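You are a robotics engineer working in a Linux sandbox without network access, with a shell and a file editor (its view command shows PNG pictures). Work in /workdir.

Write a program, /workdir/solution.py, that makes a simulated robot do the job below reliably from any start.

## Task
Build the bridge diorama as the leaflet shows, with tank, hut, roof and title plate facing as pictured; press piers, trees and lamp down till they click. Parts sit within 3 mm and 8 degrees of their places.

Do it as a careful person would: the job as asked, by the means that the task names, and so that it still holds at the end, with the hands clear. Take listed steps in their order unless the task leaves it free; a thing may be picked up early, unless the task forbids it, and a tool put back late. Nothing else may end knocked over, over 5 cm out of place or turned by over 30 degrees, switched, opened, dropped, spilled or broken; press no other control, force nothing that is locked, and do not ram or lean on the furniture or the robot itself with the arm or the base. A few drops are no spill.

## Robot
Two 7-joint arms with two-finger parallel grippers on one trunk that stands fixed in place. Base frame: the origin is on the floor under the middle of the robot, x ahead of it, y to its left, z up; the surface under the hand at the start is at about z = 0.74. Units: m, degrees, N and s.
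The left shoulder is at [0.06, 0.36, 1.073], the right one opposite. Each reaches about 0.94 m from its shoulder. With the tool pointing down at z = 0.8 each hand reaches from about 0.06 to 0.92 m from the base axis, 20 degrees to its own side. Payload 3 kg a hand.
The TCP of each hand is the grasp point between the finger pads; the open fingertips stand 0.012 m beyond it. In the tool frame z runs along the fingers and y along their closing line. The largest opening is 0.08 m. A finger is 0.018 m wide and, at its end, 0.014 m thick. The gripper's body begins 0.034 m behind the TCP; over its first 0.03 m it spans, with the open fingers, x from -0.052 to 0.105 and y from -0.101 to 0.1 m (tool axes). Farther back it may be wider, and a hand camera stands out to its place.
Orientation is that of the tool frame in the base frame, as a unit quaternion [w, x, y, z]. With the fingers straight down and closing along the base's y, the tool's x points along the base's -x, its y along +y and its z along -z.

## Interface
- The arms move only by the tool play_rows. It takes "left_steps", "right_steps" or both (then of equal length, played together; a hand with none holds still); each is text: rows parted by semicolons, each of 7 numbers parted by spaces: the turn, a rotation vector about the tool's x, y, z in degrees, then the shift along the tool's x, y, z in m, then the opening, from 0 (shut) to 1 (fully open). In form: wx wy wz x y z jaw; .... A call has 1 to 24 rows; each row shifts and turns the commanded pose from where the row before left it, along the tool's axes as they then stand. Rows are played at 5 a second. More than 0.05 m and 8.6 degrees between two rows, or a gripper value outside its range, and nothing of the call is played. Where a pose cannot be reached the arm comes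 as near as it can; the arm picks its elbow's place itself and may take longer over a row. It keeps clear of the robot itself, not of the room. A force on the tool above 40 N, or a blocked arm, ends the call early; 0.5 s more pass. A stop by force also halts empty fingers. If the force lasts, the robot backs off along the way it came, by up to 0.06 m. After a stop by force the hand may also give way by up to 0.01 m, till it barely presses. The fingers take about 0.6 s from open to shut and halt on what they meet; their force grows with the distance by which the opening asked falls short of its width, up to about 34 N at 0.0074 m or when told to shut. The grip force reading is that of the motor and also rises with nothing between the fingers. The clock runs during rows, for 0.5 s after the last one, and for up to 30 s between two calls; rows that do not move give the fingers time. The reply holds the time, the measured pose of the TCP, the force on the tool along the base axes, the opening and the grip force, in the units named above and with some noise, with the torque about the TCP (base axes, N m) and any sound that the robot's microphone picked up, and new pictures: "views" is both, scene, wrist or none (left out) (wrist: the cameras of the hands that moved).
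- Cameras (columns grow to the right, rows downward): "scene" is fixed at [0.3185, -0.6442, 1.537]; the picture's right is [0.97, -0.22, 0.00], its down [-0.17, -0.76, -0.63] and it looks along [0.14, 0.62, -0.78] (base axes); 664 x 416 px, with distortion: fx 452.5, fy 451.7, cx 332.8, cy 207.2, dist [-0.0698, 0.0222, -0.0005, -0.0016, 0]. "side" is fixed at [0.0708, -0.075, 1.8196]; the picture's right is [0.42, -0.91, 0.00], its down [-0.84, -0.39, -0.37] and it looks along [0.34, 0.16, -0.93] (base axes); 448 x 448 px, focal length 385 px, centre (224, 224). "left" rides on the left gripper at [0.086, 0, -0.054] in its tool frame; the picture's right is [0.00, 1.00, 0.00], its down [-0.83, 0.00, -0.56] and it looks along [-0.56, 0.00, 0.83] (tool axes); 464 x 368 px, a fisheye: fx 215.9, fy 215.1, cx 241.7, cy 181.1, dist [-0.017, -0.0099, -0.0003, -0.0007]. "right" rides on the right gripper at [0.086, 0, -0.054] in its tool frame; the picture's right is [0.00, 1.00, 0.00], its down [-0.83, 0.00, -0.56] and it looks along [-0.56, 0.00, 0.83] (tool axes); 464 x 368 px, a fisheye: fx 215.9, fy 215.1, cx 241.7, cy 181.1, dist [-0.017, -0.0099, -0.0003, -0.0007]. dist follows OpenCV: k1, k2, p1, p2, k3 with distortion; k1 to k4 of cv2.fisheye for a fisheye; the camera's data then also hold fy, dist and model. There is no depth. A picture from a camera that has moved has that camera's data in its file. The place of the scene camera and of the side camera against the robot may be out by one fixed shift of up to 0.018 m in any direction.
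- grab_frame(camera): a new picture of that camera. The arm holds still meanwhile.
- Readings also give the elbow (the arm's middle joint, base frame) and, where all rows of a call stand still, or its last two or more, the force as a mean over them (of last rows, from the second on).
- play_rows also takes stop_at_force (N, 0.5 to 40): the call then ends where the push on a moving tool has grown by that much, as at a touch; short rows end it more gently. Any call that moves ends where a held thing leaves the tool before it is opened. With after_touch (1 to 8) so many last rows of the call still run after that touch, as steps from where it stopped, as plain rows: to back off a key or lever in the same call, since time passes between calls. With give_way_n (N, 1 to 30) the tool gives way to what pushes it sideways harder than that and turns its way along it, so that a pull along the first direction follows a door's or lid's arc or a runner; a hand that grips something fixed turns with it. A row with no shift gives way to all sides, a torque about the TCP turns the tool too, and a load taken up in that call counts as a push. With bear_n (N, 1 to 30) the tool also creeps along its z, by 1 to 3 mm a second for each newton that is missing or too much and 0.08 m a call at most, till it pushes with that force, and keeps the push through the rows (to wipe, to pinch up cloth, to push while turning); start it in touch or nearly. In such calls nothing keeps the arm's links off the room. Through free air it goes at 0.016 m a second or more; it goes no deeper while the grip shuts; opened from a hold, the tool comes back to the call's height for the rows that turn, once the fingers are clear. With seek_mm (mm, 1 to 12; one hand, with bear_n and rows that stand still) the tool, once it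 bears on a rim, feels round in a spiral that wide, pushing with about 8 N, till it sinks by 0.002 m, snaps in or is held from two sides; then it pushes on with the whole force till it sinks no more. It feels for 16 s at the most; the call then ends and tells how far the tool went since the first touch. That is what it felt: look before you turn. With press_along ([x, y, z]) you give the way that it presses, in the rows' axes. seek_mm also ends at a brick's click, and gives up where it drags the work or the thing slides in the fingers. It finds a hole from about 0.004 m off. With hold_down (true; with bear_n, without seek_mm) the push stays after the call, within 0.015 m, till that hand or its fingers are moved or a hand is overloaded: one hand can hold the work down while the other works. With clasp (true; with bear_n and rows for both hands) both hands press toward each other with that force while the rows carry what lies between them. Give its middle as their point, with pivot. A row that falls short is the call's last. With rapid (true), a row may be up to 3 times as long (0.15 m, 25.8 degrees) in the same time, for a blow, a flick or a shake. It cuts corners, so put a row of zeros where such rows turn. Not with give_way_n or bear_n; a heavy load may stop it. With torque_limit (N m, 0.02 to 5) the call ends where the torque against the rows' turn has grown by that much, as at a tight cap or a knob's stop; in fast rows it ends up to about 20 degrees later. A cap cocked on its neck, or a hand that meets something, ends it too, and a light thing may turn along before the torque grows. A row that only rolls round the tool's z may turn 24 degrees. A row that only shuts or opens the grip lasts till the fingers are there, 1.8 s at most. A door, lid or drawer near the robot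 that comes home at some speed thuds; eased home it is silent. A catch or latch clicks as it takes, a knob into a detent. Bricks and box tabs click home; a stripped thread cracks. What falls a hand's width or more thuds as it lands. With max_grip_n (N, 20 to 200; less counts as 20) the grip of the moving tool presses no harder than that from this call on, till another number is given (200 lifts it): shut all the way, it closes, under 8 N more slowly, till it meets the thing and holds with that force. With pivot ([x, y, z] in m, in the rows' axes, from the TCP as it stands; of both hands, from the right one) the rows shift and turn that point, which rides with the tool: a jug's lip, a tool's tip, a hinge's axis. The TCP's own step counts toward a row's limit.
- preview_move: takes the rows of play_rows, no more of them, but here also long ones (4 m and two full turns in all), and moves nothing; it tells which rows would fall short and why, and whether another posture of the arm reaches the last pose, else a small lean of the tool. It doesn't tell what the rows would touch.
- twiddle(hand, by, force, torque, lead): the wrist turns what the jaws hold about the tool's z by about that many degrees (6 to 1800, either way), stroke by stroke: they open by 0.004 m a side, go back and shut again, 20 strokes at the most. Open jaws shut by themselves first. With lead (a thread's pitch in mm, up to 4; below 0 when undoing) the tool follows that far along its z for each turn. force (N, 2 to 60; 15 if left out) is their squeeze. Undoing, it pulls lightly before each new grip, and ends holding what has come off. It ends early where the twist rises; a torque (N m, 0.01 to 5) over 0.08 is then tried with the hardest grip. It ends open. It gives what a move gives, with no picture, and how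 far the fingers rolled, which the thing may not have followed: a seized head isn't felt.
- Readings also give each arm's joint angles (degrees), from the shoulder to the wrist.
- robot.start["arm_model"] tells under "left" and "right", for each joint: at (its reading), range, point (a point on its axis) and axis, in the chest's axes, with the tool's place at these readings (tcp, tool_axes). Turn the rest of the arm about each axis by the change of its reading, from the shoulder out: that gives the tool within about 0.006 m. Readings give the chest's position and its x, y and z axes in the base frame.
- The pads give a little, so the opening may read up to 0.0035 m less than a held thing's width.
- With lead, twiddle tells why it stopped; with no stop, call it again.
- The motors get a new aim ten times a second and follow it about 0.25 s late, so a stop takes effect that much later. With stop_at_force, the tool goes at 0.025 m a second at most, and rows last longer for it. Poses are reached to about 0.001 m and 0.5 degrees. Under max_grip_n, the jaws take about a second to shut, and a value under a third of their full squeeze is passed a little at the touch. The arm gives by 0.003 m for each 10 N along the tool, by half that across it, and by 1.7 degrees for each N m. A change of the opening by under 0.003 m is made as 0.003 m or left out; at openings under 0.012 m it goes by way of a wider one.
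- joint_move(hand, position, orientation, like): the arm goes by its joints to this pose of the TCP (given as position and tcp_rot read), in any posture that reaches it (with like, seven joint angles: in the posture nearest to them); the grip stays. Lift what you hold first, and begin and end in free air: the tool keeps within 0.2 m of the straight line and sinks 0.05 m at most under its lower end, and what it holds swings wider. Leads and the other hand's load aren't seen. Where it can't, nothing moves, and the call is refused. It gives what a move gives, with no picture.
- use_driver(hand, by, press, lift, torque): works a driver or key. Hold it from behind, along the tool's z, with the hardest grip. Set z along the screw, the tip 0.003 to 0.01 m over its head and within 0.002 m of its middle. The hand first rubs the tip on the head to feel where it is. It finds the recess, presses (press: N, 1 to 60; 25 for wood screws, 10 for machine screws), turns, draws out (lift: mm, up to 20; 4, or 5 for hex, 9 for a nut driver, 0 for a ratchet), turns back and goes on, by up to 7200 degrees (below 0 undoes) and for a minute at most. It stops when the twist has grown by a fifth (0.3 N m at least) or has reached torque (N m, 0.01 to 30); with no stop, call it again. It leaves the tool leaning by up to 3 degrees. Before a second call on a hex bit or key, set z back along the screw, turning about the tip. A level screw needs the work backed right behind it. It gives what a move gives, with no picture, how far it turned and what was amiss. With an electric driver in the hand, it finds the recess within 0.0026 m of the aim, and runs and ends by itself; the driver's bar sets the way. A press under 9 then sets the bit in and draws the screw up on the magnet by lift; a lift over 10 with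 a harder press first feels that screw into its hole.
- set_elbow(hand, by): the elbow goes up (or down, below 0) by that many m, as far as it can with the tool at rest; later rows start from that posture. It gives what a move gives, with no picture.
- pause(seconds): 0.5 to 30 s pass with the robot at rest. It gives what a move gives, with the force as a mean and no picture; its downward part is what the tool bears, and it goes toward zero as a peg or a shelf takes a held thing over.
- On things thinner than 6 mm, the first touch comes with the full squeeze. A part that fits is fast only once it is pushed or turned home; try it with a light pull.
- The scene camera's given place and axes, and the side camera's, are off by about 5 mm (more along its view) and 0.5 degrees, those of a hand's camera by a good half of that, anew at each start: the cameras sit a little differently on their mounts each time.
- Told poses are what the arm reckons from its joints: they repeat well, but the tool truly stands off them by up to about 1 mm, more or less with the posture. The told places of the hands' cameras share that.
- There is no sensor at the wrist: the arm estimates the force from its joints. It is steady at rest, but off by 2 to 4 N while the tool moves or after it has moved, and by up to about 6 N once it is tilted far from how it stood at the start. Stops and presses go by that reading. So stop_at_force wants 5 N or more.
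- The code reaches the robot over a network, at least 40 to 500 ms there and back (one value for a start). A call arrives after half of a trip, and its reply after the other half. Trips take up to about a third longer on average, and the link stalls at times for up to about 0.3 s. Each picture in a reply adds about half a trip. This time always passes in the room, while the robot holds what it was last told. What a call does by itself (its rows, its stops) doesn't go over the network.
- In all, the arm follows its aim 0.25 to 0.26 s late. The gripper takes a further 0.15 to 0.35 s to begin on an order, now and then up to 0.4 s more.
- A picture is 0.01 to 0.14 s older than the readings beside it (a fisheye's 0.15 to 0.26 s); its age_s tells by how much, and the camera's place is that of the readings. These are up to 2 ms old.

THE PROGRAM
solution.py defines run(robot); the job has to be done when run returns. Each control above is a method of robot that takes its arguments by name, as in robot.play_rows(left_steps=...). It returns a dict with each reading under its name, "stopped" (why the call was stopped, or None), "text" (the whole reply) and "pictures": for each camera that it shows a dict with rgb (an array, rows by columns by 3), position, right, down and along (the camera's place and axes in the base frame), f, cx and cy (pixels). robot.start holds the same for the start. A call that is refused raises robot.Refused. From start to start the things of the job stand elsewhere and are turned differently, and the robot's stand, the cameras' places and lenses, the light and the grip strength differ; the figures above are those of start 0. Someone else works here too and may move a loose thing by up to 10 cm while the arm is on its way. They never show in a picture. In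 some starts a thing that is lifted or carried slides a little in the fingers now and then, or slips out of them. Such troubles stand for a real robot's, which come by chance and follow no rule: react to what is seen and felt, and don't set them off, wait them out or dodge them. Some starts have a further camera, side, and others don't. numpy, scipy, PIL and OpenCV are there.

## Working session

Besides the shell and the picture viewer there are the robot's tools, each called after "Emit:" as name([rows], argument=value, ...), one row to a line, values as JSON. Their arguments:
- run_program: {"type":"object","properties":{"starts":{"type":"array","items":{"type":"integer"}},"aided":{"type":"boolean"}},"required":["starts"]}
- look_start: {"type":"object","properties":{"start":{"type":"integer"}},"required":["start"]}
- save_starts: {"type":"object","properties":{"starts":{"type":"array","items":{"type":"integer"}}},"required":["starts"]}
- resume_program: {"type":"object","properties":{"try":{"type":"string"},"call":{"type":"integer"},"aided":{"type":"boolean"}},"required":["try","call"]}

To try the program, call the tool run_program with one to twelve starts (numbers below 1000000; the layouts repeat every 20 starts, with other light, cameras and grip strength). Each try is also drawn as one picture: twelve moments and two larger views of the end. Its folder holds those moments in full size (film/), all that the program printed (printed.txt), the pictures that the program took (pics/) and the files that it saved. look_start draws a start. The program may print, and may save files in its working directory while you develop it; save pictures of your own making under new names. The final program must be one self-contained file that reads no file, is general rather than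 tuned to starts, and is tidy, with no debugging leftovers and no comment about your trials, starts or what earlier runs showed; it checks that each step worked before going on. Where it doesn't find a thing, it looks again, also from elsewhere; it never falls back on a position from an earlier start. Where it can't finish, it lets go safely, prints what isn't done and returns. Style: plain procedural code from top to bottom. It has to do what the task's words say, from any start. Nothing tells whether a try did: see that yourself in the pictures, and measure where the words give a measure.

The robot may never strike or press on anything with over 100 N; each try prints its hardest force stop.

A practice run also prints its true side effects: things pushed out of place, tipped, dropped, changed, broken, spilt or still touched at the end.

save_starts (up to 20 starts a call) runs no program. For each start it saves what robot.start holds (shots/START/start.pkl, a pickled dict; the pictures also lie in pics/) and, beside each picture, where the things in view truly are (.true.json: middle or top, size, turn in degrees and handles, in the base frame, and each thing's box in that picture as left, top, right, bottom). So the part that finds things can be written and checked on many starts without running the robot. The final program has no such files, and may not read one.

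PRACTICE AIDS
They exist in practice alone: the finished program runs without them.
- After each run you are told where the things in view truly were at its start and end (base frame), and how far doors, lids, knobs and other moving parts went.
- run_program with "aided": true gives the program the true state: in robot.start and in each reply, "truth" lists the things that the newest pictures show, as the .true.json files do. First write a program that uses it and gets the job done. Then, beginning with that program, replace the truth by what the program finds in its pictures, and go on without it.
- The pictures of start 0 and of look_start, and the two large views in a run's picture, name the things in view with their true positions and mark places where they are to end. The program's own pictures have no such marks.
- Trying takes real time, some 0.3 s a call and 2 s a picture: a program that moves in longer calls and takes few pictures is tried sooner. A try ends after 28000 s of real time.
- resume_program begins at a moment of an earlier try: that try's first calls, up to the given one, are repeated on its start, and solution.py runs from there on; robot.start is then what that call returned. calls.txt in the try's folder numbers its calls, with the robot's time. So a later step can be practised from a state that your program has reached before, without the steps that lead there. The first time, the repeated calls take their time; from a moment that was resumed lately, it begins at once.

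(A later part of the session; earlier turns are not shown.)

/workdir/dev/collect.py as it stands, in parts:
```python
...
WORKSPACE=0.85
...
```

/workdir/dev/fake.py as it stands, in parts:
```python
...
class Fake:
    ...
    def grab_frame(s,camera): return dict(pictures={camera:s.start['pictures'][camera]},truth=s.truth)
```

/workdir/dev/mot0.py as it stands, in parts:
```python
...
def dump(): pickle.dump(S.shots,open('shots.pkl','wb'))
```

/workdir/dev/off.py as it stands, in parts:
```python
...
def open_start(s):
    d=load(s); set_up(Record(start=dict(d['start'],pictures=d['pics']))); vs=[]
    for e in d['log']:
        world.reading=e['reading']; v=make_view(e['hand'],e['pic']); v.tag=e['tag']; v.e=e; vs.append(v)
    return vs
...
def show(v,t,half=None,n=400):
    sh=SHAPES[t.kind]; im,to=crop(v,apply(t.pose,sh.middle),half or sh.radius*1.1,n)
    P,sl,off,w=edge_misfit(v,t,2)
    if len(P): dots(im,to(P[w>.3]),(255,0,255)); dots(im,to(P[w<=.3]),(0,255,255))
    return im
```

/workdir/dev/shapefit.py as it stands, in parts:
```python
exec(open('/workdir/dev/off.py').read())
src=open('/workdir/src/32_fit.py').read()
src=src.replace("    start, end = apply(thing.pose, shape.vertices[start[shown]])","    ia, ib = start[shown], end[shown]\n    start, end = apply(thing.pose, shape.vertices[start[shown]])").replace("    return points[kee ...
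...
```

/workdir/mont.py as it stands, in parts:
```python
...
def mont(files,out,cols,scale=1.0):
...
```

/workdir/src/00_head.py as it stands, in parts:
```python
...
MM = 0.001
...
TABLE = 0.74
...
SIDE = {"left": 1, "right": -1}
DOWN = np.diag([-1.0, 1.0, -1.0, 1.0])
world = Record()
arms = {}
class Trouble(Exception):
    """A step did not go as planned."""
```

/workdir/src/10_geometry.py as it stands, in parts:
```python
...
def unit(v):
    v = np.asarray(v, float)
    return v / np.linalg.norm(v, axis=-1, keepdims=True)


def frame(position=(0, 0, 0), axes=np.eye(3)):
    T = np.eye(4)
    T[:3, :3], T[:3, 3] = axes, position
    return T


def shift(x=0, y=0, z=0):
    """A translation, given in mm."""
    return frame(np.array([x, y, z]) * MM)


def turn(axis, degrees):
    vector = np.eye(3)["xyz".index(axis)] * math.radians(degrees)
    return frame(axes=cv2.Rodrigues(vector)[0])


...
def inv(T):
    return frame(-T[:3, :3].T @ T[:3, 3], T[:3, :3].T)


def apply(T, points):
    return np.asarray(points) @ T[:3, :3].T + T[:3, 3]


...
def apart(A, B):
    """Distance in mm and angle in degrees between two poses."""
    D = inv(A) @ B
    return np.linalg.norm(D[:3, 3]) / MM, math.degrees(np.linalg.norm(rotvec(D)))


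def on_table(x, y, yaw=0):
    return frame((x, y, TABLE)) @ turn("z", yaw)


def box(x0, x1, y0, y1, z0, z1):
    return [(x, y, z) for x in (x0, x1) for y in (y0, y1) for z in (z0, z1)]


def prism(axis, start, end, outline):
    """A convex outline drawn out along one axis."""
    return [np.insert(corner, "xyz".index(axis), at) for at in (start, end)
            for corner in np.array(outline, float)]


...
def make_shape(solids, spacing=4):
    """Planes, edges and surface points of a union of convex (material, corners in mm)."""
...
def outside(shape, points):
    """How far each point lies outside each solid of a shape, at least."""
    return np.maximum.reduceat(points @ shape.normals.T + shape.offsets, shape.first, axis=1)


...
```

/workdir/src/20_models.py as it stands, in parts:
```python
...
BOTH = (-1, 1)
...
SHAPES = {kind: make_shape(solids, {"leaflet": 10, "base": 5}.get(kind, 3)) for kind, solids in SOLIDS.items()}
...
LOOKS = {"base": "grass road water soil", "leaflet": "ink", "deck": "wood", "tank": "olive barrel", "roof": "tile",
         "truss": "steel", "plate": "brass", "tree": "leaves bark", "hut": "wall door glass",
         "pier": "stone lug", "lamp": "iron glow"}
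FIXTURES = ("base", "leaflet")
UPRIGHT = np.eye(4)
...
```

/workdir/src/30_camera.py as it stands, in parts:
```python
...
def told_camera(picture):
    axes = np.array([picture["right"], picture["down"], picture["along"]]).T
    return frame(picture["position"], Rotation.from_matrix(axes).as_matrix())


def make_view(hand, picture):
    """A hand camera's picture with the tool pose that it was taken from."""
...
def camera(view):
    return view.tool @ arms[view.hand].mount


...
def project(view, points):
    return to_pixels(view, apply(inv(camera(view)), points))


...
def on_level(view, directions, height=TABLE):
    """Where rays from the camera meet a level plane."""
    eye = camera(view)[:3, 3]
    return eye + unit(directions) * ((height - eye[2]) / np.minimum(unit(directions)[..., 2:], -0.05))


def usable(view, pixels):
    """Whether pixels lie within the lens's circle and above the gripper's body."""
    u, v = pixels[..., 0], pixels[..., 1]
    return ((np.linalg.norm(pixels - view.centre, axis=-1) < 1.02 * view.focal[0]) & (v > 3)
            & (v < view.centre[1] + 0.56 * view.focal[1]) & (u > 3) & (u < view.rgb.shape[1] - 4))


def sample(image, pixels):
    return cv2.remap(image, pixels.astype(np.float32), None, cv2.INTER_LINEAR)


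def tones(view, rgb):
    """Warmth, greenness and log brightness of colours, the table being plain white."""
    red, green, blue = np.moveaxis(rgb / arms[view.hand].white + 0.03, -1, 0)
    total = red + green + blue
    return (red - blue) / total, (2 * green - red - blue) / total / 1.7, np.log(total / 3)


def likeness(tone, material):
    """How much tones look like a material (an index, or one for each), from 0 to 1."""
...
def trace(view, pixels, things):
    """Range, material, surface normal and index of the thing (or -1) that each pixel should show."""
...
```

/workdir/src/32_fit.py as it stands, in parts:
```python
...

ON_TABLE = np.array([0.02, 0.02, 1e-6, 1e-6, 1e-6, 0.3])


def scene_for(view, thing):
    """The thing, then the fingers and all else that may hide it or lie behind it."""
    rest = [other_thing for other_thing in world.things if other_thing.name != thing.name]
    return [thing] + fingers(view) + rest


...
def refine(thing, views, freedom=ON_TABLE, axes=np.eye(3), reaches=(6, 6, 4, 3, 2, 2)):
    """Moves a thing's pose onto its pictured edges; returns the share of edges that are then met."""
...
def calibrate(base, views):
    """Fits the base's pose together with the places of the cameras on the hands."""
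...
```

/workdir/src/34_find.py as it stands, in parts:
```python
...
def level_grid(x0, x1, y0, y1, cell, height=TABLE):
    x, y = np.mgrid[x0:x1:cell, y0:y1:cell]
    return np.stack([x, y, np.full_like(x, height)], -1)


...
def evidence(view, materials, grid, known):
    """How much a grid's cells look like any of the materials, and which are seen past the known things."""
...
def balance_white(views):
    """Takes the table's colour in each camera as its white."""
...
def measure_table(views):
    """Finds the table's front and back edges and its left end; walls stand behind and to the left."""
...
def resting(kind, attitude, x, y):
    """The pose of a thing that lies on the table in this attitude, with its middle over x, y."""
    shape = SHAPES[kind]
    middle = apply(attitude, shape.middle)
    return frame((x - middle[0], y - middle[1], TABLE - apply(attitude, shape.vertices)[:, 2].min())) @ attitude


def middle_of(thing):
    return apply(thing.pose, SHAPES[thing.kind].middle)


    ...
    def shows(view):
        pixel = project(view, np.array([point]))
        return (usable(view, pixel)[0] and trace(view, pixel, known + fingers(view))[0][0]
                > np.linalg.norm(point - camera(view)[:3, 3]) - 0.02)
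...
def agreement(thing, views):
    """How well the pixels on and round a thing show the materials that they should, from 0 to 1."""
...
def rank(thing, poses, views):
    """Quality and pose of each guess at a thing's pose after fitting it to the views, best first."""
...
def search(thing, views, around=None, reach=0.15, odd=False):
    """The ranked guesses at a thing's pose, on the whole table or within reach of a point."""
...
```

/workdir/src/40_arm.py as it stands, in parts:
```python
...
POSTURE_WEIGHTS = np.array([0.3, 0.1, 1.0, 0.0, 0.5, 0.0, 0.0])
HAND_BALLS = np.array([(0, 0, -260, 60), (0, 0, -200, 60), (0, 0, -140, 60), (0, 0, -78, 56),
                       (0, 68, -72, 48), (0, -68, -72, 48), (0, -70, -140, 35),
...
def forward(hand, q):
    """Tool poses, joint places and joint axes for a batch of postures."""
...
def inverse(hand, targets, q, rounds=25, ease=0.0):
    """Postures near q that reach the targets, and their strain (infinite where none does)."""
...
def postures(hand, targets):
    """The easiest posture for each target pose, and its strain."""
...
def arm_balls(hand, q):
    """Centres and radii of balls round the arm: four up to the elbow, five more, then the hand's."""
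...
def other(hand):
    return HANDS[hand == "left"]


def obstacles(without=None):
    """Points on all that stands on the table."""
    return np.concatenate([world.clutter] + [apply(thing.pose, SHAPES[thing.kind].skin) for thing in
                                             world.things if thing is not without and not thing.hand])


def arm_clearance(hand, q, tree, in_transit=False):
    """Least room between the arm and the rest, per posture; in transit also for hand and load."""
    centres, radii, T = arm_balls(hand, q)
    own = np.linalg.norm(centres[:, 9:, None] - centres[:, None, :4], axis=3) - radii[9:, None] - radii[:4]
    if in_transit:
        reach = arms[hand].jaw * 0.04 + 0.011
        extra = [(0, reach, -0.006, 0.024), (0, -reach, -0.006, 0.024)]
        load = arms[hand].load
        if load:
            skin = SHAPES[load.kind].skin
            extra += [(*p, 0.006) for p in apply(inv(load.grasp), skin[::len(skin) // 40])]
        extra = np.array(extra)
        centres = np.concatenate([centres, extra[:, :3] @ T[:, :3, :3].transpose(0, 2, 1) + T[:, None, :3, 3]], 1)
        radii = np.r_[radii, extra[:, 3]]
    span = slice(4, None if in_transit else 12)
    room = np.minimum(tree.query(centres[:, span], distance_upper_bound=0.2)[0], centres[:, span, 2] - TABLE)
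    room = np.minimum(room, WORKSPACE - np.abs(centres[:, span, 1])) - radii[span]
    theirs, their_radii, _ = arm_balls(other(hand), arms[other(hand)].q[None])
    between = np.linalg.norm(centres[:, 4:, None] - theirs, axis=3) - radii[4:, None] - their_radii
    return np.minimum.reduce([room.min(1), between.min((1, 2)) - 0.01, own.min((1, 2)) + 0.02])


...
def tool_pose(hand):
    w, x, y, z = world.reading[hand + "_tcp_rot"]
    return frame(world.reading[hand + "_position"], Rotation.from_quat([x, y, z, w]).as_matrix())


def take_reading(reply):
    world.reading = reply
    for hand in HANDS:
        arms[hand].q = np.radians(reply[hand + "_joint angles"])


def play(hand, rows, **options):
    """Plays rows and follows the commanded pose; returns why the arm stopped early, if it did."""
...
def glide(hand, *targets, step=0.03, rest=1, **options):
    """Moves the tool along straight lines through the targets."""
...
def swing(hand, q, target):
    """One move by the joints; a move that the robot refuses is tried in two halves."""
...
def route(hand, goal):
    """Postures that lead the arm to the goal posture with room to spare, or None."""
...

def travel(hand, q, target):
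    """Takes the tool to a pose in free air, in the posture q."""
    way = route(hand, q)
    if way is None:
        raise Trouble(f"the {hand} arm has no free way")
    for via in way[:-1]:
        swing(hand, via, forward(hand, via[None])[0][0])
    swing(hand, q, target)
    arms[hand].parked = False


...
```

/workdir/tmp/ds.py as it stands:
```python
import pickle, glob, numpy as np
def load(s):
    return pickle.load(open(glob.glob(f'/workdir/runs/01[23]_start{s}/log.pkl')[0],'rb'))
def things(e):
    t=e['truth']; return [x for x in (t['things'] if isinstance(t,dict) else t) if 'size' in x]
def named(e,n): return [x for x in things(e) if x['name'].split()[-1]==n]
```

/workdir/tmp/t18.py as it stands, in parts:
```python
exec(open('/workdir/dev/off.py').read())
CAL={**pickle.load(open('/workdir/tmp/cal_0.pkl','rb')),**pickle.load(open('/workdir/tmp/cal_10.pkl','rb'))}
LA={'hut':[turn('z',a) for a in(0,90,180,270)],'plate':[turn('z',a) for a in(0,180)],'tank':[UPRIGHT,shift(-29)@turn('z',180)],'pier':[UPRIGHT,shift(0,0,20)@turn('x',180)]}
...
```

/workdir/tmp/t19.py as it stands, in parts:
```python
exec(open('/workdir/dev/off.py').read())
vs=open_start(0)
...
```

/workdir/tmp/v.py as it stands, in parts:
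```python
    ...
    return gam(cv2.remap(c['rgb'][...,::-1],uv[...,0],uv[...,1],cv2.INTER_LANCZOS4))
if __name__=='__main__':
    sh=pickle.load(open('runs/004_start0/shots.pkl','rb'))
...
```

```bash
cd /workdir; ls runs; ls runs/012_start1; python3 - <<'EOF'
import json
d=json.load(open('/workdir/shots/1/pics/000_scene.true.json'))
print(d.keys() if isinstance(d,dict) else type(d))
for x in d['things']: print(x)
EOF
```

```text
002_start1
003_start0
004_start0
005_start0
006_start0
007_start0
008_start0
009_start0
010_start0
012_start0
012_start1
012_start2
012_start3
012_start4
012_start5
012_start6
012_start7
012_start8
012_start9
013_start10
013_start11
013_start12
013_start13
013_start14
013_start15
013_start16
013_start17
013_start18
013_start19
calls.txt
film
film.png
log.pkl
pics
printed.txt
solution.py
dict_keys(['time_s', 'things'])
{'name': 'diorama base', 'centre': [0.578, 0.083, 0.765], 'size': [0.324, 0.176, 0.051], 'yaw': 8.0, 'tilt': 0, 'foot_top_z': [0.74, 0.791], 'box': [330, 141, 442, 209]}
{'name': 'bridge truss', 'centre': [0.672, 0.353, 0.757], 'size': [0.15, 0.008, 0.034], 'yaw': -71.0, 'tilt': 0, 'foot_top_z': [0.74, 0.774], 'box': [440, 128, 444, 156]}
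{'name': 'bridge truss', 'centre': [0.793, 0.326, 0.757], 'size': [0.15, 0.008, 0.034], 'yaw': -76.0, 'tilt': 0, 'foot_top_z': [0.74, 0.774], 'box': [469, 143, 475, 173]}
{'name': 'bridge deck', 'centre': [0.596, 0.31, 0.745], 'size': [0.15, 0.056, 0.011], 'yaw': -93.0, 'tilt': 0, 'foot_top_z': [0.74, 0.751], 'box': [401, 128, 433, 156]}
{'name': 'guard hut', 'centre': [0.535, -0.438, 0.757], 'size': [0.036, 0.036, 0.034], 'yaw': 139.0, 'tilt': 0, 'foot_top_z': [0.74, 0.774], 'box': [269, 278, 288, 301]}
{'name': 'hut roof', 'centre': [0.488, -0.189, 0.751], 'size': [0.042, 0.044, 0.023], 'yaw': -168.0, 'tilt': 0, 'foot_top_z': [0.74, 0.763], 'box': [308, 211, 327, 226]}
{'name': 'title plate', 'centre': [0.518, -0.354, 0.749], 'size': [0.076, 0.014, 0.019], 'yaw': 80.0, 'tilt': 0, 'foot_top_z': [0.74, 0.759], 'box': [281, 251, 305, 276]}
{'name': 'forest green model', 'centre': [0.856, -0.367, 0.757], 'size': [0.134, 0.05, 0.033], 'yaw': -130.0, 'tilt': 0, 'foot_top_z': [0.74, 0.773], 'box': [384, 313, 443, 347]}
{'name': 'bridge pier', 'centre': [0.49, 0.4, 0.75], 'size': [0.02, 0.088, 0.026], 'yaw': 165.0, 'tilt': 90, 'foot_top_z': [0.74, 0.76], 'box': [391, 113, 411, 128]}
{'name': 'model tree', 'centre': [0.571, -0.106, 0.753], 'size': [0.027, 0.027, 0.079], 'yaw': -166.0, 'tilt': 90, 'foot_top_z': [0.74, 0.767], 'box': [343, 203, 370, 216]}
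{'name': 'bridge pier', 'centre': [0.503, 0.253, 0.75], 'size': [0.02, 0.088, 0.026], 'yaw': -84.0, 'tilt': 90, 'foot_top_z': [0.74, 0.76], 'box': [375, 133, 401, 148]}
{'name': 'model tree', 'centre': [0.738, -0.247, 0.753], 'size': [0.027, 0.027, 0.079], 'yaw': 111.0, 'tilt': 90, 'foot_top_z': [0.74, 0.767], 'box': [381, 255, 393, 284]}
{'name': 'model street lamp', 'centre': [0.442, -0.362, 0.748], 'size': [0.02, 0.02, 0.067], 'yaw': 139.0, 'tilt': 93, 'foot_top_z': [0.735, 0.762], 'box': [256, 247, 281, 257]}
{'name': 'diorama leaflet', 'centre': [0.918, -0.014, 0.873], 'size': [0.42, 0.193, 0.265], 'yaw': -88.0, 'tilt': 0, 'foot_top_z': [0.74, 1.005], 'box': [422, 129, 551, 318]}
```

```bash
cd /workdir; python3 - <<'EOF'
import re
p='src/20_models.py'; s=open(p).read()
s+='''# Turns that leave a part the same, and those that leave it only nearly the same.
SYMMETRY = {"pier": 2, "deck": 2, "truss": 2, "roof": 2, "tree": 12, "lamp": 12}
LOOKALIKES = {"hut": [turn("z", 90), turn("z", 180), turn("z", 270)], "plate": [turn("z", 180)],
              "tank": [shift(-29) @ turn("z", 180)], "pier": [shift(z=20) @ turn("x", 180)]}

# The leaflet's steps: each part with its place on the base (mm), facing as its model does.
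STEPS = [("pier", -40, 0, 13.6), ("pier", 40, 0, 13.6), ("deck", 0, 0, 33.6), ("tank", 7, 0, 41.6),
         ("truss", 0, 36, 33.6), ("truss", 0, -36, 33.6), ("plate", 0, -72, 12.6), ("hut", 120, 57, 41.5),
         ("roof", 120, 57, 68.5), ("lamp", 102, -46, 41.5), ("tree", -108, -56, 41.5), ("tree", -122, 58, 41.5)]
CLICKING = ("pier", "tree", "lamp")
'''
open(p,'w').write(s)

p='src/32_fit.py'; s=open(p).read()
s=s.replace('''ON_TABLE = np.array([0.02, 0.02, 1e-6, 1e-6, 1e-6, 0.3])
''','''# How far a fit may be expected to shift (m) and turn (rad) a thing, along and about three axes.
ON_TABLE = np.array([0.02, 0.02, 1e-6, 1e-6, 1e-6, 0.3])
NEARLY_LEVEL = np.array([0.005, 0.005, 0.001, 0.005, 0.005, 0.03])
IN_FINGERS = np.array([0.002, 0.0006, 0.002, 0.01, 0.06, 0.01])
ANY_WAY = np.array([0.003, 0.003, 0.003, 0.06, 0.06, 0.06])
''')
open(p,'w').write(s)

p='src/34_find.py'; s=open(p).read()
s+='''

def in_sight(thing, view):
    """The share of a thing that a view would show."""
    skin = SHAPES[thing.kind].skin
    pixels = project(view, apply(thing.pose, skin[::len(skin) // 80 + 1]))
    return np.mean(usable(view, pixels) & (trace(view, pixels, scene_for(view, thing))[3] <= 0))


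def settle_facing(thing, views):
    """Gives a thing that of its look-alike poses which the pixels favour; tells whether they do so clearly."""
    guesses = [Record(name=thing.name, kind=thing.kind, pose=thing.pose @ change)
               for change in [UPRIGHT] + LOOKALIKES.get(thing.kind, [])]
    if len(guesses) == 2:
        for guess in guesses:
            refine(guess, views)
    scores = np.zeros(len(guesses))
    for view in views:
        corners = np.concatenate([project(view, apply(guess.pose, SHAPES[thing.kind].vertices)) for guess in guesses])
        (left, top), (right, bottom) = corners.min(0), corners.max(0)
        pixels = np.mgrid[left:right:1.5, top:bottom:1.5].reshape(2, -1).T
        tone = tones(view, sample(view.rgb, pixels[None])[0])
        scores += [likeness(tone, trace(view, pixels, scene_for(view, guess))[1]) @ usable(view, pixels)
                   for guess in guesses]
    thing.pose = guesses[scores.argmax()].pose
    return (scores > scores.max() - 35).sum() == 1


def map_clutter(views):
    """Points on whatever else stands on the table, carved out of the space through which bare table shows."""
    cell, layers = 0.01, 15
    grid = level_grid(world.front + 0.02, world.back + 0.02, -0.8, world.left - 0.02, cell)
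    carved, strange = np.zeros((*grid.shape[:2], layers), bool), np.zeros(grid.shape[:2])
    for view in views:
        bare, seen = evidence(view, ["table"], grid, world.things)
        strange += seen & (bare < 0.5)
        eye = camera(view)[:3, 3]
        for layer in range(layers):
            beyond = on_level(view, grid + (0, 0, layer * cell) - eye) - grid[0, 0]
            carved[..., layer] |= sample(bare, beyond[..., 1::-1] / cell) > 0.6
    footprint = ndimage.binary_opening((strange >= 2) & ~carved[..., 0], np.ones((2, 2)))
    solid = ndimage.binary_dilation(footprint[..., None] & (np.cumsum(carved, axis=2) == 0))
    world.clutter = np.argwhere(solid & ~ndimage.binary_erosion(solid)) * cell + grid[0, 0]
'''
open(p,'w').write(s)

p='src/40_arm.py'; s=open(p).read()
s=s.replace('''HAND_BALLS =''','''PARKED = np.array([-0.3, -0.55, 0, 2.3, 0, 1.0, 0])
HAND_BALLS =''',1)
s=s.replace('''    room = np.minimum(room, WORKSPACE - np.abs(centres[:, span, 1])) - radii[span]
    theirs, their_radii, _ = arm_balls(other(hand), arms[other(hand)].q[None])
''','''    walls = (np.array([world.back, world.left]) + 0.01 - centres[:, span, :2]).min(2)
    room = np.minimum(room, walls) - radii[span]
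    theirs, their_radii, _ = arm_balls(other(hand), PARKED[None])
''')
s=s.replace('''    """Least room between the arm and the rest, per posture; in transit also for hand and load."""''','''    """Least room round an arm, the other being parked, per posture; in transit also round hand and load."""''')
a=s.index('def travel('); 
s=s[:a]+'''def follow_route(hand, q, target):
    way = route(hand, q)
    if way is None:
        raise Trouble(f"the {hand} arm has no free way")
    for via in way[:-1]:
        swing(hand, via, forward(hand, via[None])[0][0])
    swing(hand, q, target)


def park(hand):
    """Folds an arm up on its own side, out of the other's way."""
    if not arms[hand].parked:
        q = np.r_[PARKED[:6], arms[hand].q[6].clip(-2.5, 1.0)]
        follow_route(hand, q, forward(hand, q[None])[0][0])
        arms[hand].parked = True


def travel(hand, q, target):
    """Takes the tool to a pose in free air, in the posture q."""
    park(other(hand))
    arms[hand].parked = False
    follow_route(hand, q, target)


def set_up(robot):
    start = robot.start
    world.robot, world.heard, world.things = robot, "", []
    for hand in HANDS:
        model, chest = start["arm_model"][hand], np.array(start["chest position"])
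        axes = Rotation.from_matrix(np.array(model["tool_axes"]).T).as_matrix()
        arms[hand] = Record(zero=np.radians(model["at"]), limits=np.radians(model["range"]).T,
                            points=model["point"] + chest, axes=unit(model["axis"]),
                            tool=frame(model["tcp"] + chest, axes), jaw=1.0, load=None, parked=False)
    take_reading(start)
    for hand in HANDS:
        arm, picture = arms[hand], start["pictures"][hand]
        arm.aim = tool_pose(hand)
        arm.mount = arm.told_mount = inv(arm.aim) @ told_camera(picture)
'''
open(p,'w').write(s)
EOF
cat > src/45_look.py <<'EOF'

# ---------------------------------------------------------------- looking

SWEEP_HEIGHT = 1.06
SWEEP = [(0.42, 0.42, 30), (0.7, 0.42, 10), (0.7, 0.1, 10), (0.42, 0.1, 30)]
SEEN_FROM_AFAR = 0.28
SEEN_FROM_NEAR = 0.38


def snapshot(hand):
    play(hand, [np.zeros(6)])
    view = make_view(hand, world.robot.grab_frame(camera=hand)["pictures"][hand])
    load = arms[hand].load
    if load:
        load.pose = view.tool @ inv(load.grasp)
    return view


def look_from(hands, poses):
    """A picture from the easiest of these tool poses, or None if none can be reached."""
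    tree, choices = cKDTree(obstacles()), []
    for hand in hands if poses else []:
        q, cost = postures(hand, poses)
        cost = cost + 0.5 * np.abs(q - arms[hand].q).max(1) + 1.5 * arms[hand].parked
        free = np.isfinite(cost) & (arm_clearance(hand, q, tree, True) > 0.015)
        choices += [(cost[i], hand, q[i], poses[i]) for i in np.flatnonzero(free)]
    for _, hand, q, pose in sorted(choices, key=lambda choice: choice[0])[:4]:
        if route(hand, q):
            travel(hand, q, pose)
            return snapshot(hand)
    return None


def look_at(point, bearings, slants, distance, hands=HANDS):
    """A picture of a point from one of these bearings and slants, past the leaflet."""
    poses = []
    for bearing, slant, tilt in product(bearings, slants, (26, 40)):
        axes = turn("z", bearing + 180) @ turn("y", tilt - slant) @ DOWN
        toward_eye = apply(turn("z", bearing) @ turn("y", slant), (0, 0, 1))
        line = apply(inv(world.leaflet.pose), point + np.outer(np.linspace(0, distance, 12), toward_eye))
        if outside(SHAPES["leaflet"], line).min() > 0.01:
            poses.append(frame(point + distance * toward_eye - apply(axes, arms["left"].mount[:3, 3])) @ axes)
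    return look_from(hands, poses)


def sweep(offset=0):
    """Pictures of the whole table from above, by both hands."""
    views = [look_from([hand], [frame((x - offset, (y + offset) * SIDE[hand], SWEEP_HEIGHT + extra))
                                @ turn("y", pitch) @ DOWN for extra in (0, 0.05)])
             for hand in HANDS for x, y, pitch in SWEEP]
    return [view for view in views if view]


def find(kind, views, *where):
    """Adds a thing of this kind to the known ones if the views show one that is not known yet."""
    thing = Record(kind=kind, name=len(world.things), hand=None, seat=None, lost=False, sure=kind not in LOOKALIKES)
    ranked = search(thing, views, *where)
    if ranked and ranked[0][0] > SEEN_FROM_AFAR:
        thing.pose = ranked[0][1]
        world.things.append(thing)
        return thing
    return None


def survey():
    """Finds the table, the base, the leaflet and the parts, and calibrates the cameras on the base."""
    world.back, world.left, world.base, world.leaflet = 1.3, 0.64, None, None
    world.clutter = level_grid(0.55, 1.3, -0.8, 0.8, 0.02, SWEEP_HEIGHT - 0.055).reshape(-1, 3)
    for hand in HANDS:
        glide(hand, frame((0, 0, max(0, SWEEP_HEIGHT - arms[hand].aim[2, 3]))) @ arms[hand].aim)
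    views, offsets = [], [0, -0.1, 0.08]
    while offsets and not world.leaflet:
        views += sweep(offsets.pop(0))
        balance_white(views)
        measure_table(views)
        world.base = world.base or find("base", views)
        world.leaflet = world.base and find("leaflet", views, middle_of(world.base), 0.55)
    if not world.leaflet:
        raise Trouble("the base and its leaflet are not to be seen")
    map_clutter(views)
    near = [look_at(middle_of(world.base), (bearing - 20, bearing, bearing + 20), (15, 26, 35), 0.25, [hand])
            for hand in HANDS[::-1] for bearing in (60, 150, 210, 300)]
    near = [view for view in near if view]
    calibrate(world.base, near)
    views += near
    missing = sorted((kind for kind, *_ in STEPS), key=list(LOOKS).index)
    while True:
        missing = [kind for kind in missing if not find(kind, views)]
        if not missing or not offsets:
            break
        views += sweep(offsets.pop(0))
    map_clutter(views)


def follow_base(view):
    """Fits the base afresh, as the arm sees it from here; what sits on it goes along."""
    base, before = world.base, world.base.pose
    base.pose = on_table(*before[:2, 3], math.degrees(math.atan2(before[1, 0], before[0, 0])))
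    if refine(base, [view], NEARLY_LEVEL, reaches=(6, 4, 3, 2, 2)) < 0.2:
        ranked = search(base, [view], middle_of(base))
        base.pose = ranked[0][1] if ranked and ranked[0][0] > SEEN_FROM_AFAR else before
    for part in world.things:
        if part.seat is not None:
            part.pose = base.pose @ part.seat
    if np.max(apart(before, base.pose)) > 8:
        raise Trouble("the base has been moved")


def spot_again(part, views, odd=False):
    """Finds a part on the table at or near its last place; tells whether the views show it."""
    stay = rank(part, [part.pose], views)[0]
    moved = search(part, views, middle_of(part), 0.16, odd)[:1]
    if moved and moved[0][0] > max(stay[0] + 0.05, SEEN_FROM_NEAR):
        part.pose, part.sure = moved[0][1], part.kind not in LOOKALIKES
    elif stay[0] > SEEN_FROM_NEAR:
        part.pose = stay[1]
    else:
        return False
    return True


def check_neighbours(part, view):
    """Follows the loose parts near by that are no longer where they were."""
    for thing in world.things:
        if (thing is not part and thing.kind not in FIXTURES and thing.seat is None and not thing.lost
                and np.linalg.norm(middle_of(thing) - view.tool[:3, 3]) < 0.22
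                and in_sight(thing, view) > 0.8 and agreement(thing, [view]) < 0.4):
            spot_again(thing, [view])


def look_round(part, views, slants, distance):
    """Adds a picture of a part from a side that the views have not had yet."""
    taken = [unit((camera(view)[:3, 3] - middle_of(part))[:2]) for view in views]
    bearings = [bearing for bearing in range(0, 360, 20)
                if all(side @ turn("z", bearing)[:2, 0] < 0.6 for side in taken)]
    view = look_at(middle_of(part), bearings, slants, distance)
    views += [view] if view else []
    return view


def hunt(part):
    """Looks for a part that is not where it was: from all sides, then over the whole table."""
    views = []
    while len(views) < 3 and look_round(part, views, (20, 30), 0.26):
        if len(views) > 1 and spot_again(part, views, odd=True):
            part.lost = False
            return
    ranked = search(part, sweep(), odd=True)
    if not ranked or ranked[0][0] < SEEN_FROM_AFAR:
        raise Trouble(f"a {part.kind} is not to be seen")
    part.pose, part.lost, part.sure = ranked[0][1], False, part.kind not in LOOKALIKES
EOF
cat > src/50_plan.py <<'EOF'

# ---------------------------------------------------------------- planning

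HOVER = 70
HAND = make_shape([("robot", corners) for corners in (
    prism("y", -102, 102, [(x * s, z) for s in BOTH for x, z in ((20, -34), (32, -50), (32, -105))]),
    box(-54, 0, -20, 20, -90, -42),
    prism("y", -14, 14, [(75, -60), (93, -47), (111, -73), (94, -85)]),
    prism("y", -14, 14, [(25, -85), (80, -66), (94, -85), (25, -105)]))], 50)
FINGER = make_shape([("robot", prism("x", -9, 9, [(0, 12), (14, 12), (16, -6), (0, -6)])),
                     ("robot", prism("x", -11, 11, [(5, -6), (16, -6), (25, -22), (25, -36), (5, -36)]))], 50)
LEANS = (0, -15, 15, -30, 30)


def grips(tip, width, opening, leans=LEANS, way=UPRIGHT, final=True, cost=0):
    """Grasps from above a point that the fingertips reach down to, leaning about the closing line (mm)."""
    return [Record(width=width, opening=opening, final=final, cost=cost + final * (lean / 27) ** 2,
                   pose=shift(*tip) @ way @ shift(z=12 * math.cos(math.radians(lean)) + 9 * abs(math.sin(
                       math.radians(lean)))) @ turn("y", lean) @ turn("z", flip) @ DOWN)
            for lean in leans for flip in (0, 180)]


ACROSS = turn("z", 90)
GRASPS = {
    "pier": grips((0, 0, 9), 20, 32, way=ACROSS)
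    + [grasp for s in BOTH for grasp in grips((-6.9, 36.3 * s, 19.3), 15.4, 30, (-60,), final=False)]
    + grips((7, 0, 10), 20, 34, way=turn("y", -90) @ ACROSS, final=False),
    "deck": grips((0, 0, 2), 56, 68),
    "tank": grips((-15, 0, 6), 50, 62),
    "truss": grips((28, 0, 28.2), 5, 16) + grips((-28, 0, 28.2), 5, 16, cost=0.05),
    "plate": grips((0, 0, 6), 76, 80, way=ACROSS),
    "hut": grips((0, 0, 14), 36, 48) + grips((0, 0, 14), 36, 48, way=ACROSS),
    "roof": grips((0, 0, 4), 42, 54, way=ACROSS),
    "tree": grips((0, 0, 42), 26, 44) + grips((-4, 0, 36.4), 26, 48, (-50, -60), final=False)
    + grips((9, 0, 44), 26, 44, (0,), turn("y", -90), final=False),
    "lamp": grips((0, 0, 32), 4, 32) + grips((-9, 0, 29.2), 4, 34, (-47,), final=False)
    + grips((-9, 0, 27), 4, 34, (-60,), final=False) + grips((6, 0, 36), 4, 30, (0,), turn("y", -90), final=False),
}


def variants(kind, pose):
    """The poses that are the same as this one for a part of this kind."""
    count = SYMMETRY.get(kind, 1)
    return [pose @ turn("z", 360 * i / count) for i in range(count)]


def table_room(tool, grasp):
    tips = np.array(box(-9, 9, -grasp.opening / 2 - 14, grasp.opening / 2 + 14, 0, 12)) * MM
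    return min(apply(tool, tips)[:, 2].min() + 3 * MM, apply(tool, HAND.vertices)[:, 2].min()) - TABLE


def hand_room(tool, grasp, points):
    """Room round the hand at a grasp and on both ways out; the fingers need less than the body."""
    local = apply(inv(tool), points[np.linalg.norm(points - apply(tool, (0.02, 0, -0.05)), axis=1) < 0.19])
    room = 0.02
    for way_out in ((0, 0, -1), tool[2, :3]):
        passing = (local - np.multiply.outer(np.array([0, 8, 20, 35, 50, HOVER]) * MM, way_out)[:, None]).reshape(-1, 3)
        passing = passing[passing[:, 2] < 0.03]
        room = outside(HAND, passing[passing[:, 2] < -0.02]).min(initial=room)
        passing = passing[np.abs(passing[:, 0]) < 0.03]
        passing[:, 1] = np.abs(passing[:, 1])
        passing[:, 1] -= np.clip(passing[:, 1] - 0.007, grasp.width * MM / 2, grasp.opening * MM / 2)
        room = min(room, outside(FINGER, passing).min(initial=room) + 3 * MM)
    return room


def visits(part, poses, holds):
    """The best way to bring the hand to a part in one of these poses, for each hand and grasp that has one."""
    points = obstacles(part)
    tree, best = cKDTree(points), {}
    for hand in HANDS:
        tries = [(pose, grasp) for holder, grasp in holds if holder == hand for pose in poses
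                 if table_room(pose @ grasp.pose, grasp) > 4 * MM]
        if not tries:
            continue
        tools = np.array([pose @ grasp.pose for pose, grasp in tries])
        behind, above = tools @ shift(z=-HOVER), shift(z=HOVER) @ tools
        q, cost = postures(hand, tools)
        q_behind, cost_behind = inverse(hand, behind, q, 16, 0.03)
        q_above, cost_above = inverse(hand, above, q, 16, 0.03)
        cost = np.max([cost, cost_behind, cost_above], axis=0)
        arm_room = np.min([arm_clearance(hand, posture, tree) for posture in (q, q_behind, q_above)], axis=0)
        for i in np.argsort(cost):
            pose, grasp = tries[i]
            known = best.get((hand, id(grasp)))
            if np.isfinite(cost[i]) and arm_room[i] > 0.01 and not (known and known.cost < cost[i]):
                room = hand_room(tools[i], grasp, points)
                total = cost[i] + max(0, 1 - room / 0.01) * 2 + max(0, 1 - arm_room[i] / 0.04)
                if room > 4 * MM and not (known and known.cost < total):
                    best[hand, id(grasp)] = Record(hand=hand, grasp=grasp, pose=pose, cost=total,
                                                   behind=(q_behind[i], behind[i]), above=(q_above[i], above[i]))
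    return sorted(best.values(), key=lambda visit: visit.cost + visit.grasp.cost)


def pairs(firsts, seconds):
    """Cost and visits of the moves that begin with one of the first visits and end with one of the second."""
    return sorted(((first.cost + second.cost + first.grasp.cost, first, second) for first in firsts for second in seconds
                   if first.hand == second.hand and first.grasp is second.grasp), key=lambda move: move[0])


def holds_of(found, count=3):
    """Hands and grasps of each hand's best visits."""
    return [(hand, visit.grasp) for hand in HANDS for visit in [v for v in found if v.hand == hand][:count]]


def free_spots(part, hands):
    """Free places on the table to put a part down, those first that suit these hands."""
    radius = SHAPES[part.kind].radius
    spots = level_grid(world.front + radius + 0.025, world.back - 0.2, -0.5, world.left - 0.15, 0.015).reshape(-1, 3)
    room = cKDTree(obstacles(part)[:, :2]).query(spots[:, :2])[0] - radius
    cost = 0.3 * np.linalg.norm(spots - middle_of(part), axis=1) - 3 * np.minimum(room, 0.08)
    for hand in hands:
        cost += 6 * (np.linalg.norm((spots - arms[hand].points[0])[:, :2], axis=1) - 0.5) ** 2
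    cost[room < 0.015] = np.inf
    while np.isfinite(cost.min()):
        spot = spots[cost.argmin()]
        cost[np.linalg.norm(spots - spot, axis=1) < 0.06] = np.inf
        yield spot


def relay(part, attitude, picks, next_holds, next_cost):
    """The best move to a free place, in this attitude, from which one of the next holds can be taken."""
    best, holds = (np.inf, None, None), holds_of(picks)
    hands = [holds[0][0], next_holds[0][0]] if holds and next_holds else []
    for tried, spot in enumerate(free_spots(part, hands) if hands else []):
        if tried >= (4 if best[1] else 25):
            break
        lays = [resting(part.kind, turn("z", yaw) @ attitude, *spot[:2]) for yaw in range(0, 360, 30)]
        puts = sorted((move for lay in lays for move in pairs(picks, visits(part, [lay], holds))),
                      key=lambda move: move[0])
        for cost, pick_up, put in puts[:6]:
            if cost < best[0]:
                onward = visits(part, variants(part.kind, put.pose), next_holds)
                cost += min([visit.cost + next_cost(visit) for visit in onward], default=np.inf)
                best = min(best, (cost, pick_up, put), key=lambda move: move[0])
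    return best


def plan_move(part, goal):
    """The two visits of a part's next move, and whether it ends at the goal or on the table on the way."""
    holds = list(product(HANDS, GRASPS[part.kind]))
    picks = visits(part, variants(part.kind, part.pose), holds)
    finals = visits(part, variants(part.kind, goal), [(hand, grasp) for hand, grasp in holds if grasp.final])
    direct = pairs(picks, finals)[:1] or [(np.inf, None, None)]
    if direct[0][0] < 4:
        return *direct[0][1:], True
    standing = [visit for visit in picks if table_room(visit.grasp.pose + frame((0, 0, TABLE)) - UPRIGHT, visit.grasp) > 4 * MM]
    detour = relay(part, UPRIGHT, standing, holds_of(finals), lambda visit: pairs([visit], finals)[0][0] - visit.cost)
    if direct[0][0] < detour[0] + 2:
        return *direct[0][1:], True
    if not detour[1]:
        upright = [(hand, grasp) for hand, grasp in holds if table_room(frame((0, 0, TABLE)) @ grasp.pose, grasp) > 4 * MM]
        detour = relay(part, frame(axes=part.pose[:3, :3]), picks, upright, lambda visit: 0)
    if not detour[1]:
        raise Trouble(f"no hand can bring the {part.kind} to its place")
    return *detour[1:], False
EOF
sed -i 's|table_room(visit.grasp.pose + frame((0, 0, TABLE)) - UPRIGHT, visit.grasp)|table_room(on_table(0, 0) @ visit.grasp.pose, visit.grasp)|; s|table_room(frame((0, 0, TABLE)) @ grasp.pose, grasp)|table_room(on_table(0, 0) @ grasp.pose, grasp)|' src/50_plan.py
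cat > tmp/t20.py <<'EOF'
# offline: survey search + clutter + plan every step
exec(open('/workdir/dev/off.py').read())
import os
CAL={**pickle.load(open('/workdir/tmp/cal_0.pkl','rb')),**pickle.load(open('/workdir/tmp/cal_10.pkl','rb'))}
def surveyed(s):
    vs=open_start(s); sv=[v for v in vs if v.tag=='survey']; balance_white(sv); measure_table(sv)
    for h in HANDS: arms[h].mount=CAL[s][h]
    views=sv+[v for v in vs if v.tag=='base']; f=f'/workdir/tmp/world{s}.pkl'
    if os.path.exists(f): world.things=pickle.load(open(f,'rb'))
    else:
        b=find('base',sv); find('leaflet',sv,middle_of(b),.55)
        for k in sorted((kind for kind, *_ in STEPS), key=list(LOOKS).index):
            if not find(k,views): print(s,'missing',k)
        pickle.dump(world.things,open(f,'wb'))
    world.base,world.leaflet=world.things[:2]; map_clutter(views); return vs
if __name__=='__main__':
  ims=[]
  for s in map(int,sys.argv[2:]):
    surveyed(s); im=np.zeros((190,340,3),np.uint8)
    def put(P,c):
        for p in P[np.argsort(P[:,2])]:
            u,v=int((.85-p[1])*200),int((1.1-p[0])*200); cv2.rectangle(im,(u,v),(u+1,v+1),c(p[2]-TABLE),-1)
    put(world.clutter,lambda z:(0,int(z*1600),255))
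    for t in world.things: put(apply(t.pose,SHAPES[t.kind].skin[::3]),lambda z:(255,min(255,int(z*1600)),0))
    cv2.putText(im,str(s),(2,12),0,.5,(255,255,255)); ims.append(im)
  mont(ims,f'/workdir/tmp/{sys.argv[1]}.png',4,1)
EOF
export OMP_NUM_THREADS=1 OPENBLAS_NUM_THREADS=1; time (python3 tmp/t20.py a 0 1 2 3 4 5 6 7 8 9 & python3 tmp/t20.py b 10 11 12 13 14 15 16 17 18 19; wait)
```

```text
real	5m41.347s
user	10m47.908s
sys	0m26.625s
```

```bash
cd /workdir; python3 -c "
import cv2,numpy as np
a=cv2.imread('tmp/a.png');b=cv2.imread('tmp/b.png');cv2.imwrite('tmp/o.png',np.vstack([a,b]))"
```

```text
(no output)
```

View /workdir/tmp/o.png

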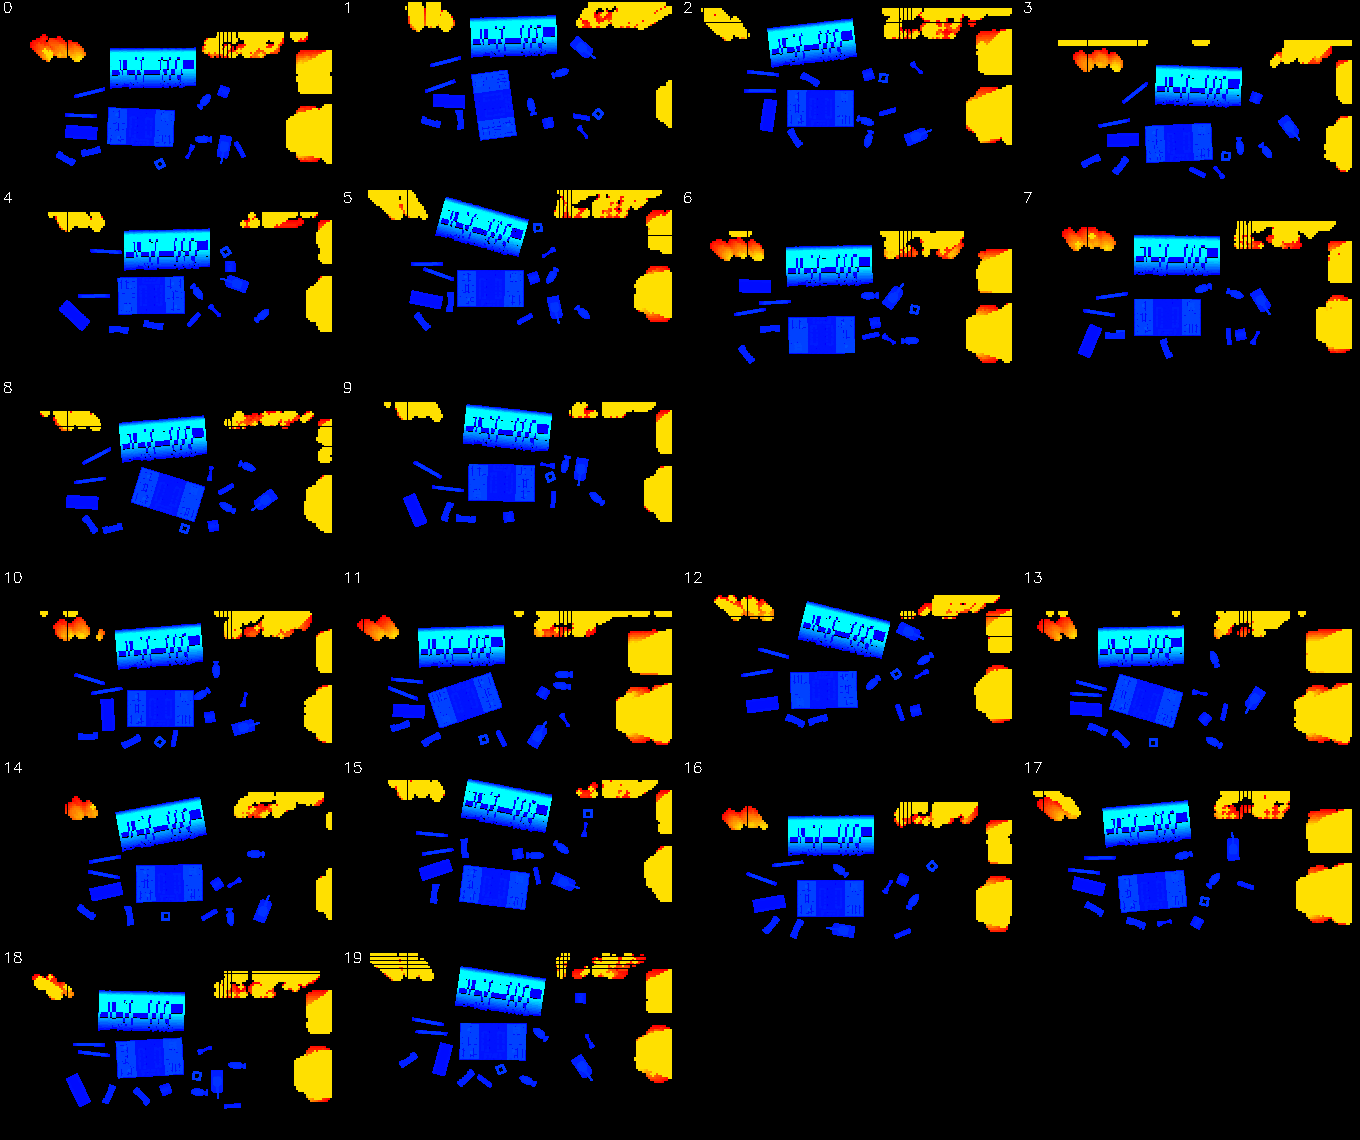

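```bash
cd /workdir; python3 - <<'EOF'
p='src/34_find.py'; s=open(p).read()
a=s.index('def map_clutter(')
s=s[:a]+'''def map_clutter(views):
    """Points on whatever else stands on the table, carved out of the space through which bare table shows."""
    cell, layers = 0.01, 15
    grid = level_grid(world.front + 0.02, world.back + 0.05, -0.8, world.left - 0.02, cell)
    carved, strange = np.zeros((*grid.shape[:2], layers), bool), np.zeros(grid.shape[:2])
    for view in views:
        bare, seen = evidence(view, ["table"], grid, world.things)
        strange += seen * (1 - 2 * bare)
        patches = ndimage.label(ndimage.binary_opening(bare > 0.6, np.ones((3, 3))))[0]
        bare = ((patches > 0) & (np.bincount(patches.ravel())[patches] > 60)).astype(np.float32)
        eye = camera(view)[:3, 3]
        for layer in range(layers):
            beyond = on_level(view, grid + (0, 0, layer * cell) - eye) - grid[0, 0]
            carved[..., layer] |= sample(bare, beyond[..., 1::-1] / cell) > 0.6
    footprint = ndimage.binary_opening((strange > 1.2) & ~carved[..., 0], np.ones((2, 2)))
    footprint = footprint | ndimage.binary_closing(footprint, iterations=3)
    solid = ndimage.binary_dilation(footprint[..., None] & (np.cumsum(carved, axis=2) == 0))
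    world.clutter = np.argwhere(solid & ~ndimage.binary_erosion(solid)) * cell + grid[0, 0]
'''
open(p,'w').write(s)
EOF
export OMP_NUM_THREADS=1 OPENBLAS_NUM_THREADS=1; time (python3 tmp/t20.py a 0 1 2 3 4 5 6 7 8 9 10 11 & python3 tmp/t20.py b 12 13 14 15 16 17 18 19; wait); python3 -c "
import cv2,numpy as np
a=cv2.imread('tmp/a.png');b=cv2.imread('tmp/b.png');cv2.imwrite('tmp/o.png',np.vstack([a,b]))"
```

```text
real	0m6.519s
user	0m10.138s
sys	0m0.878s
```

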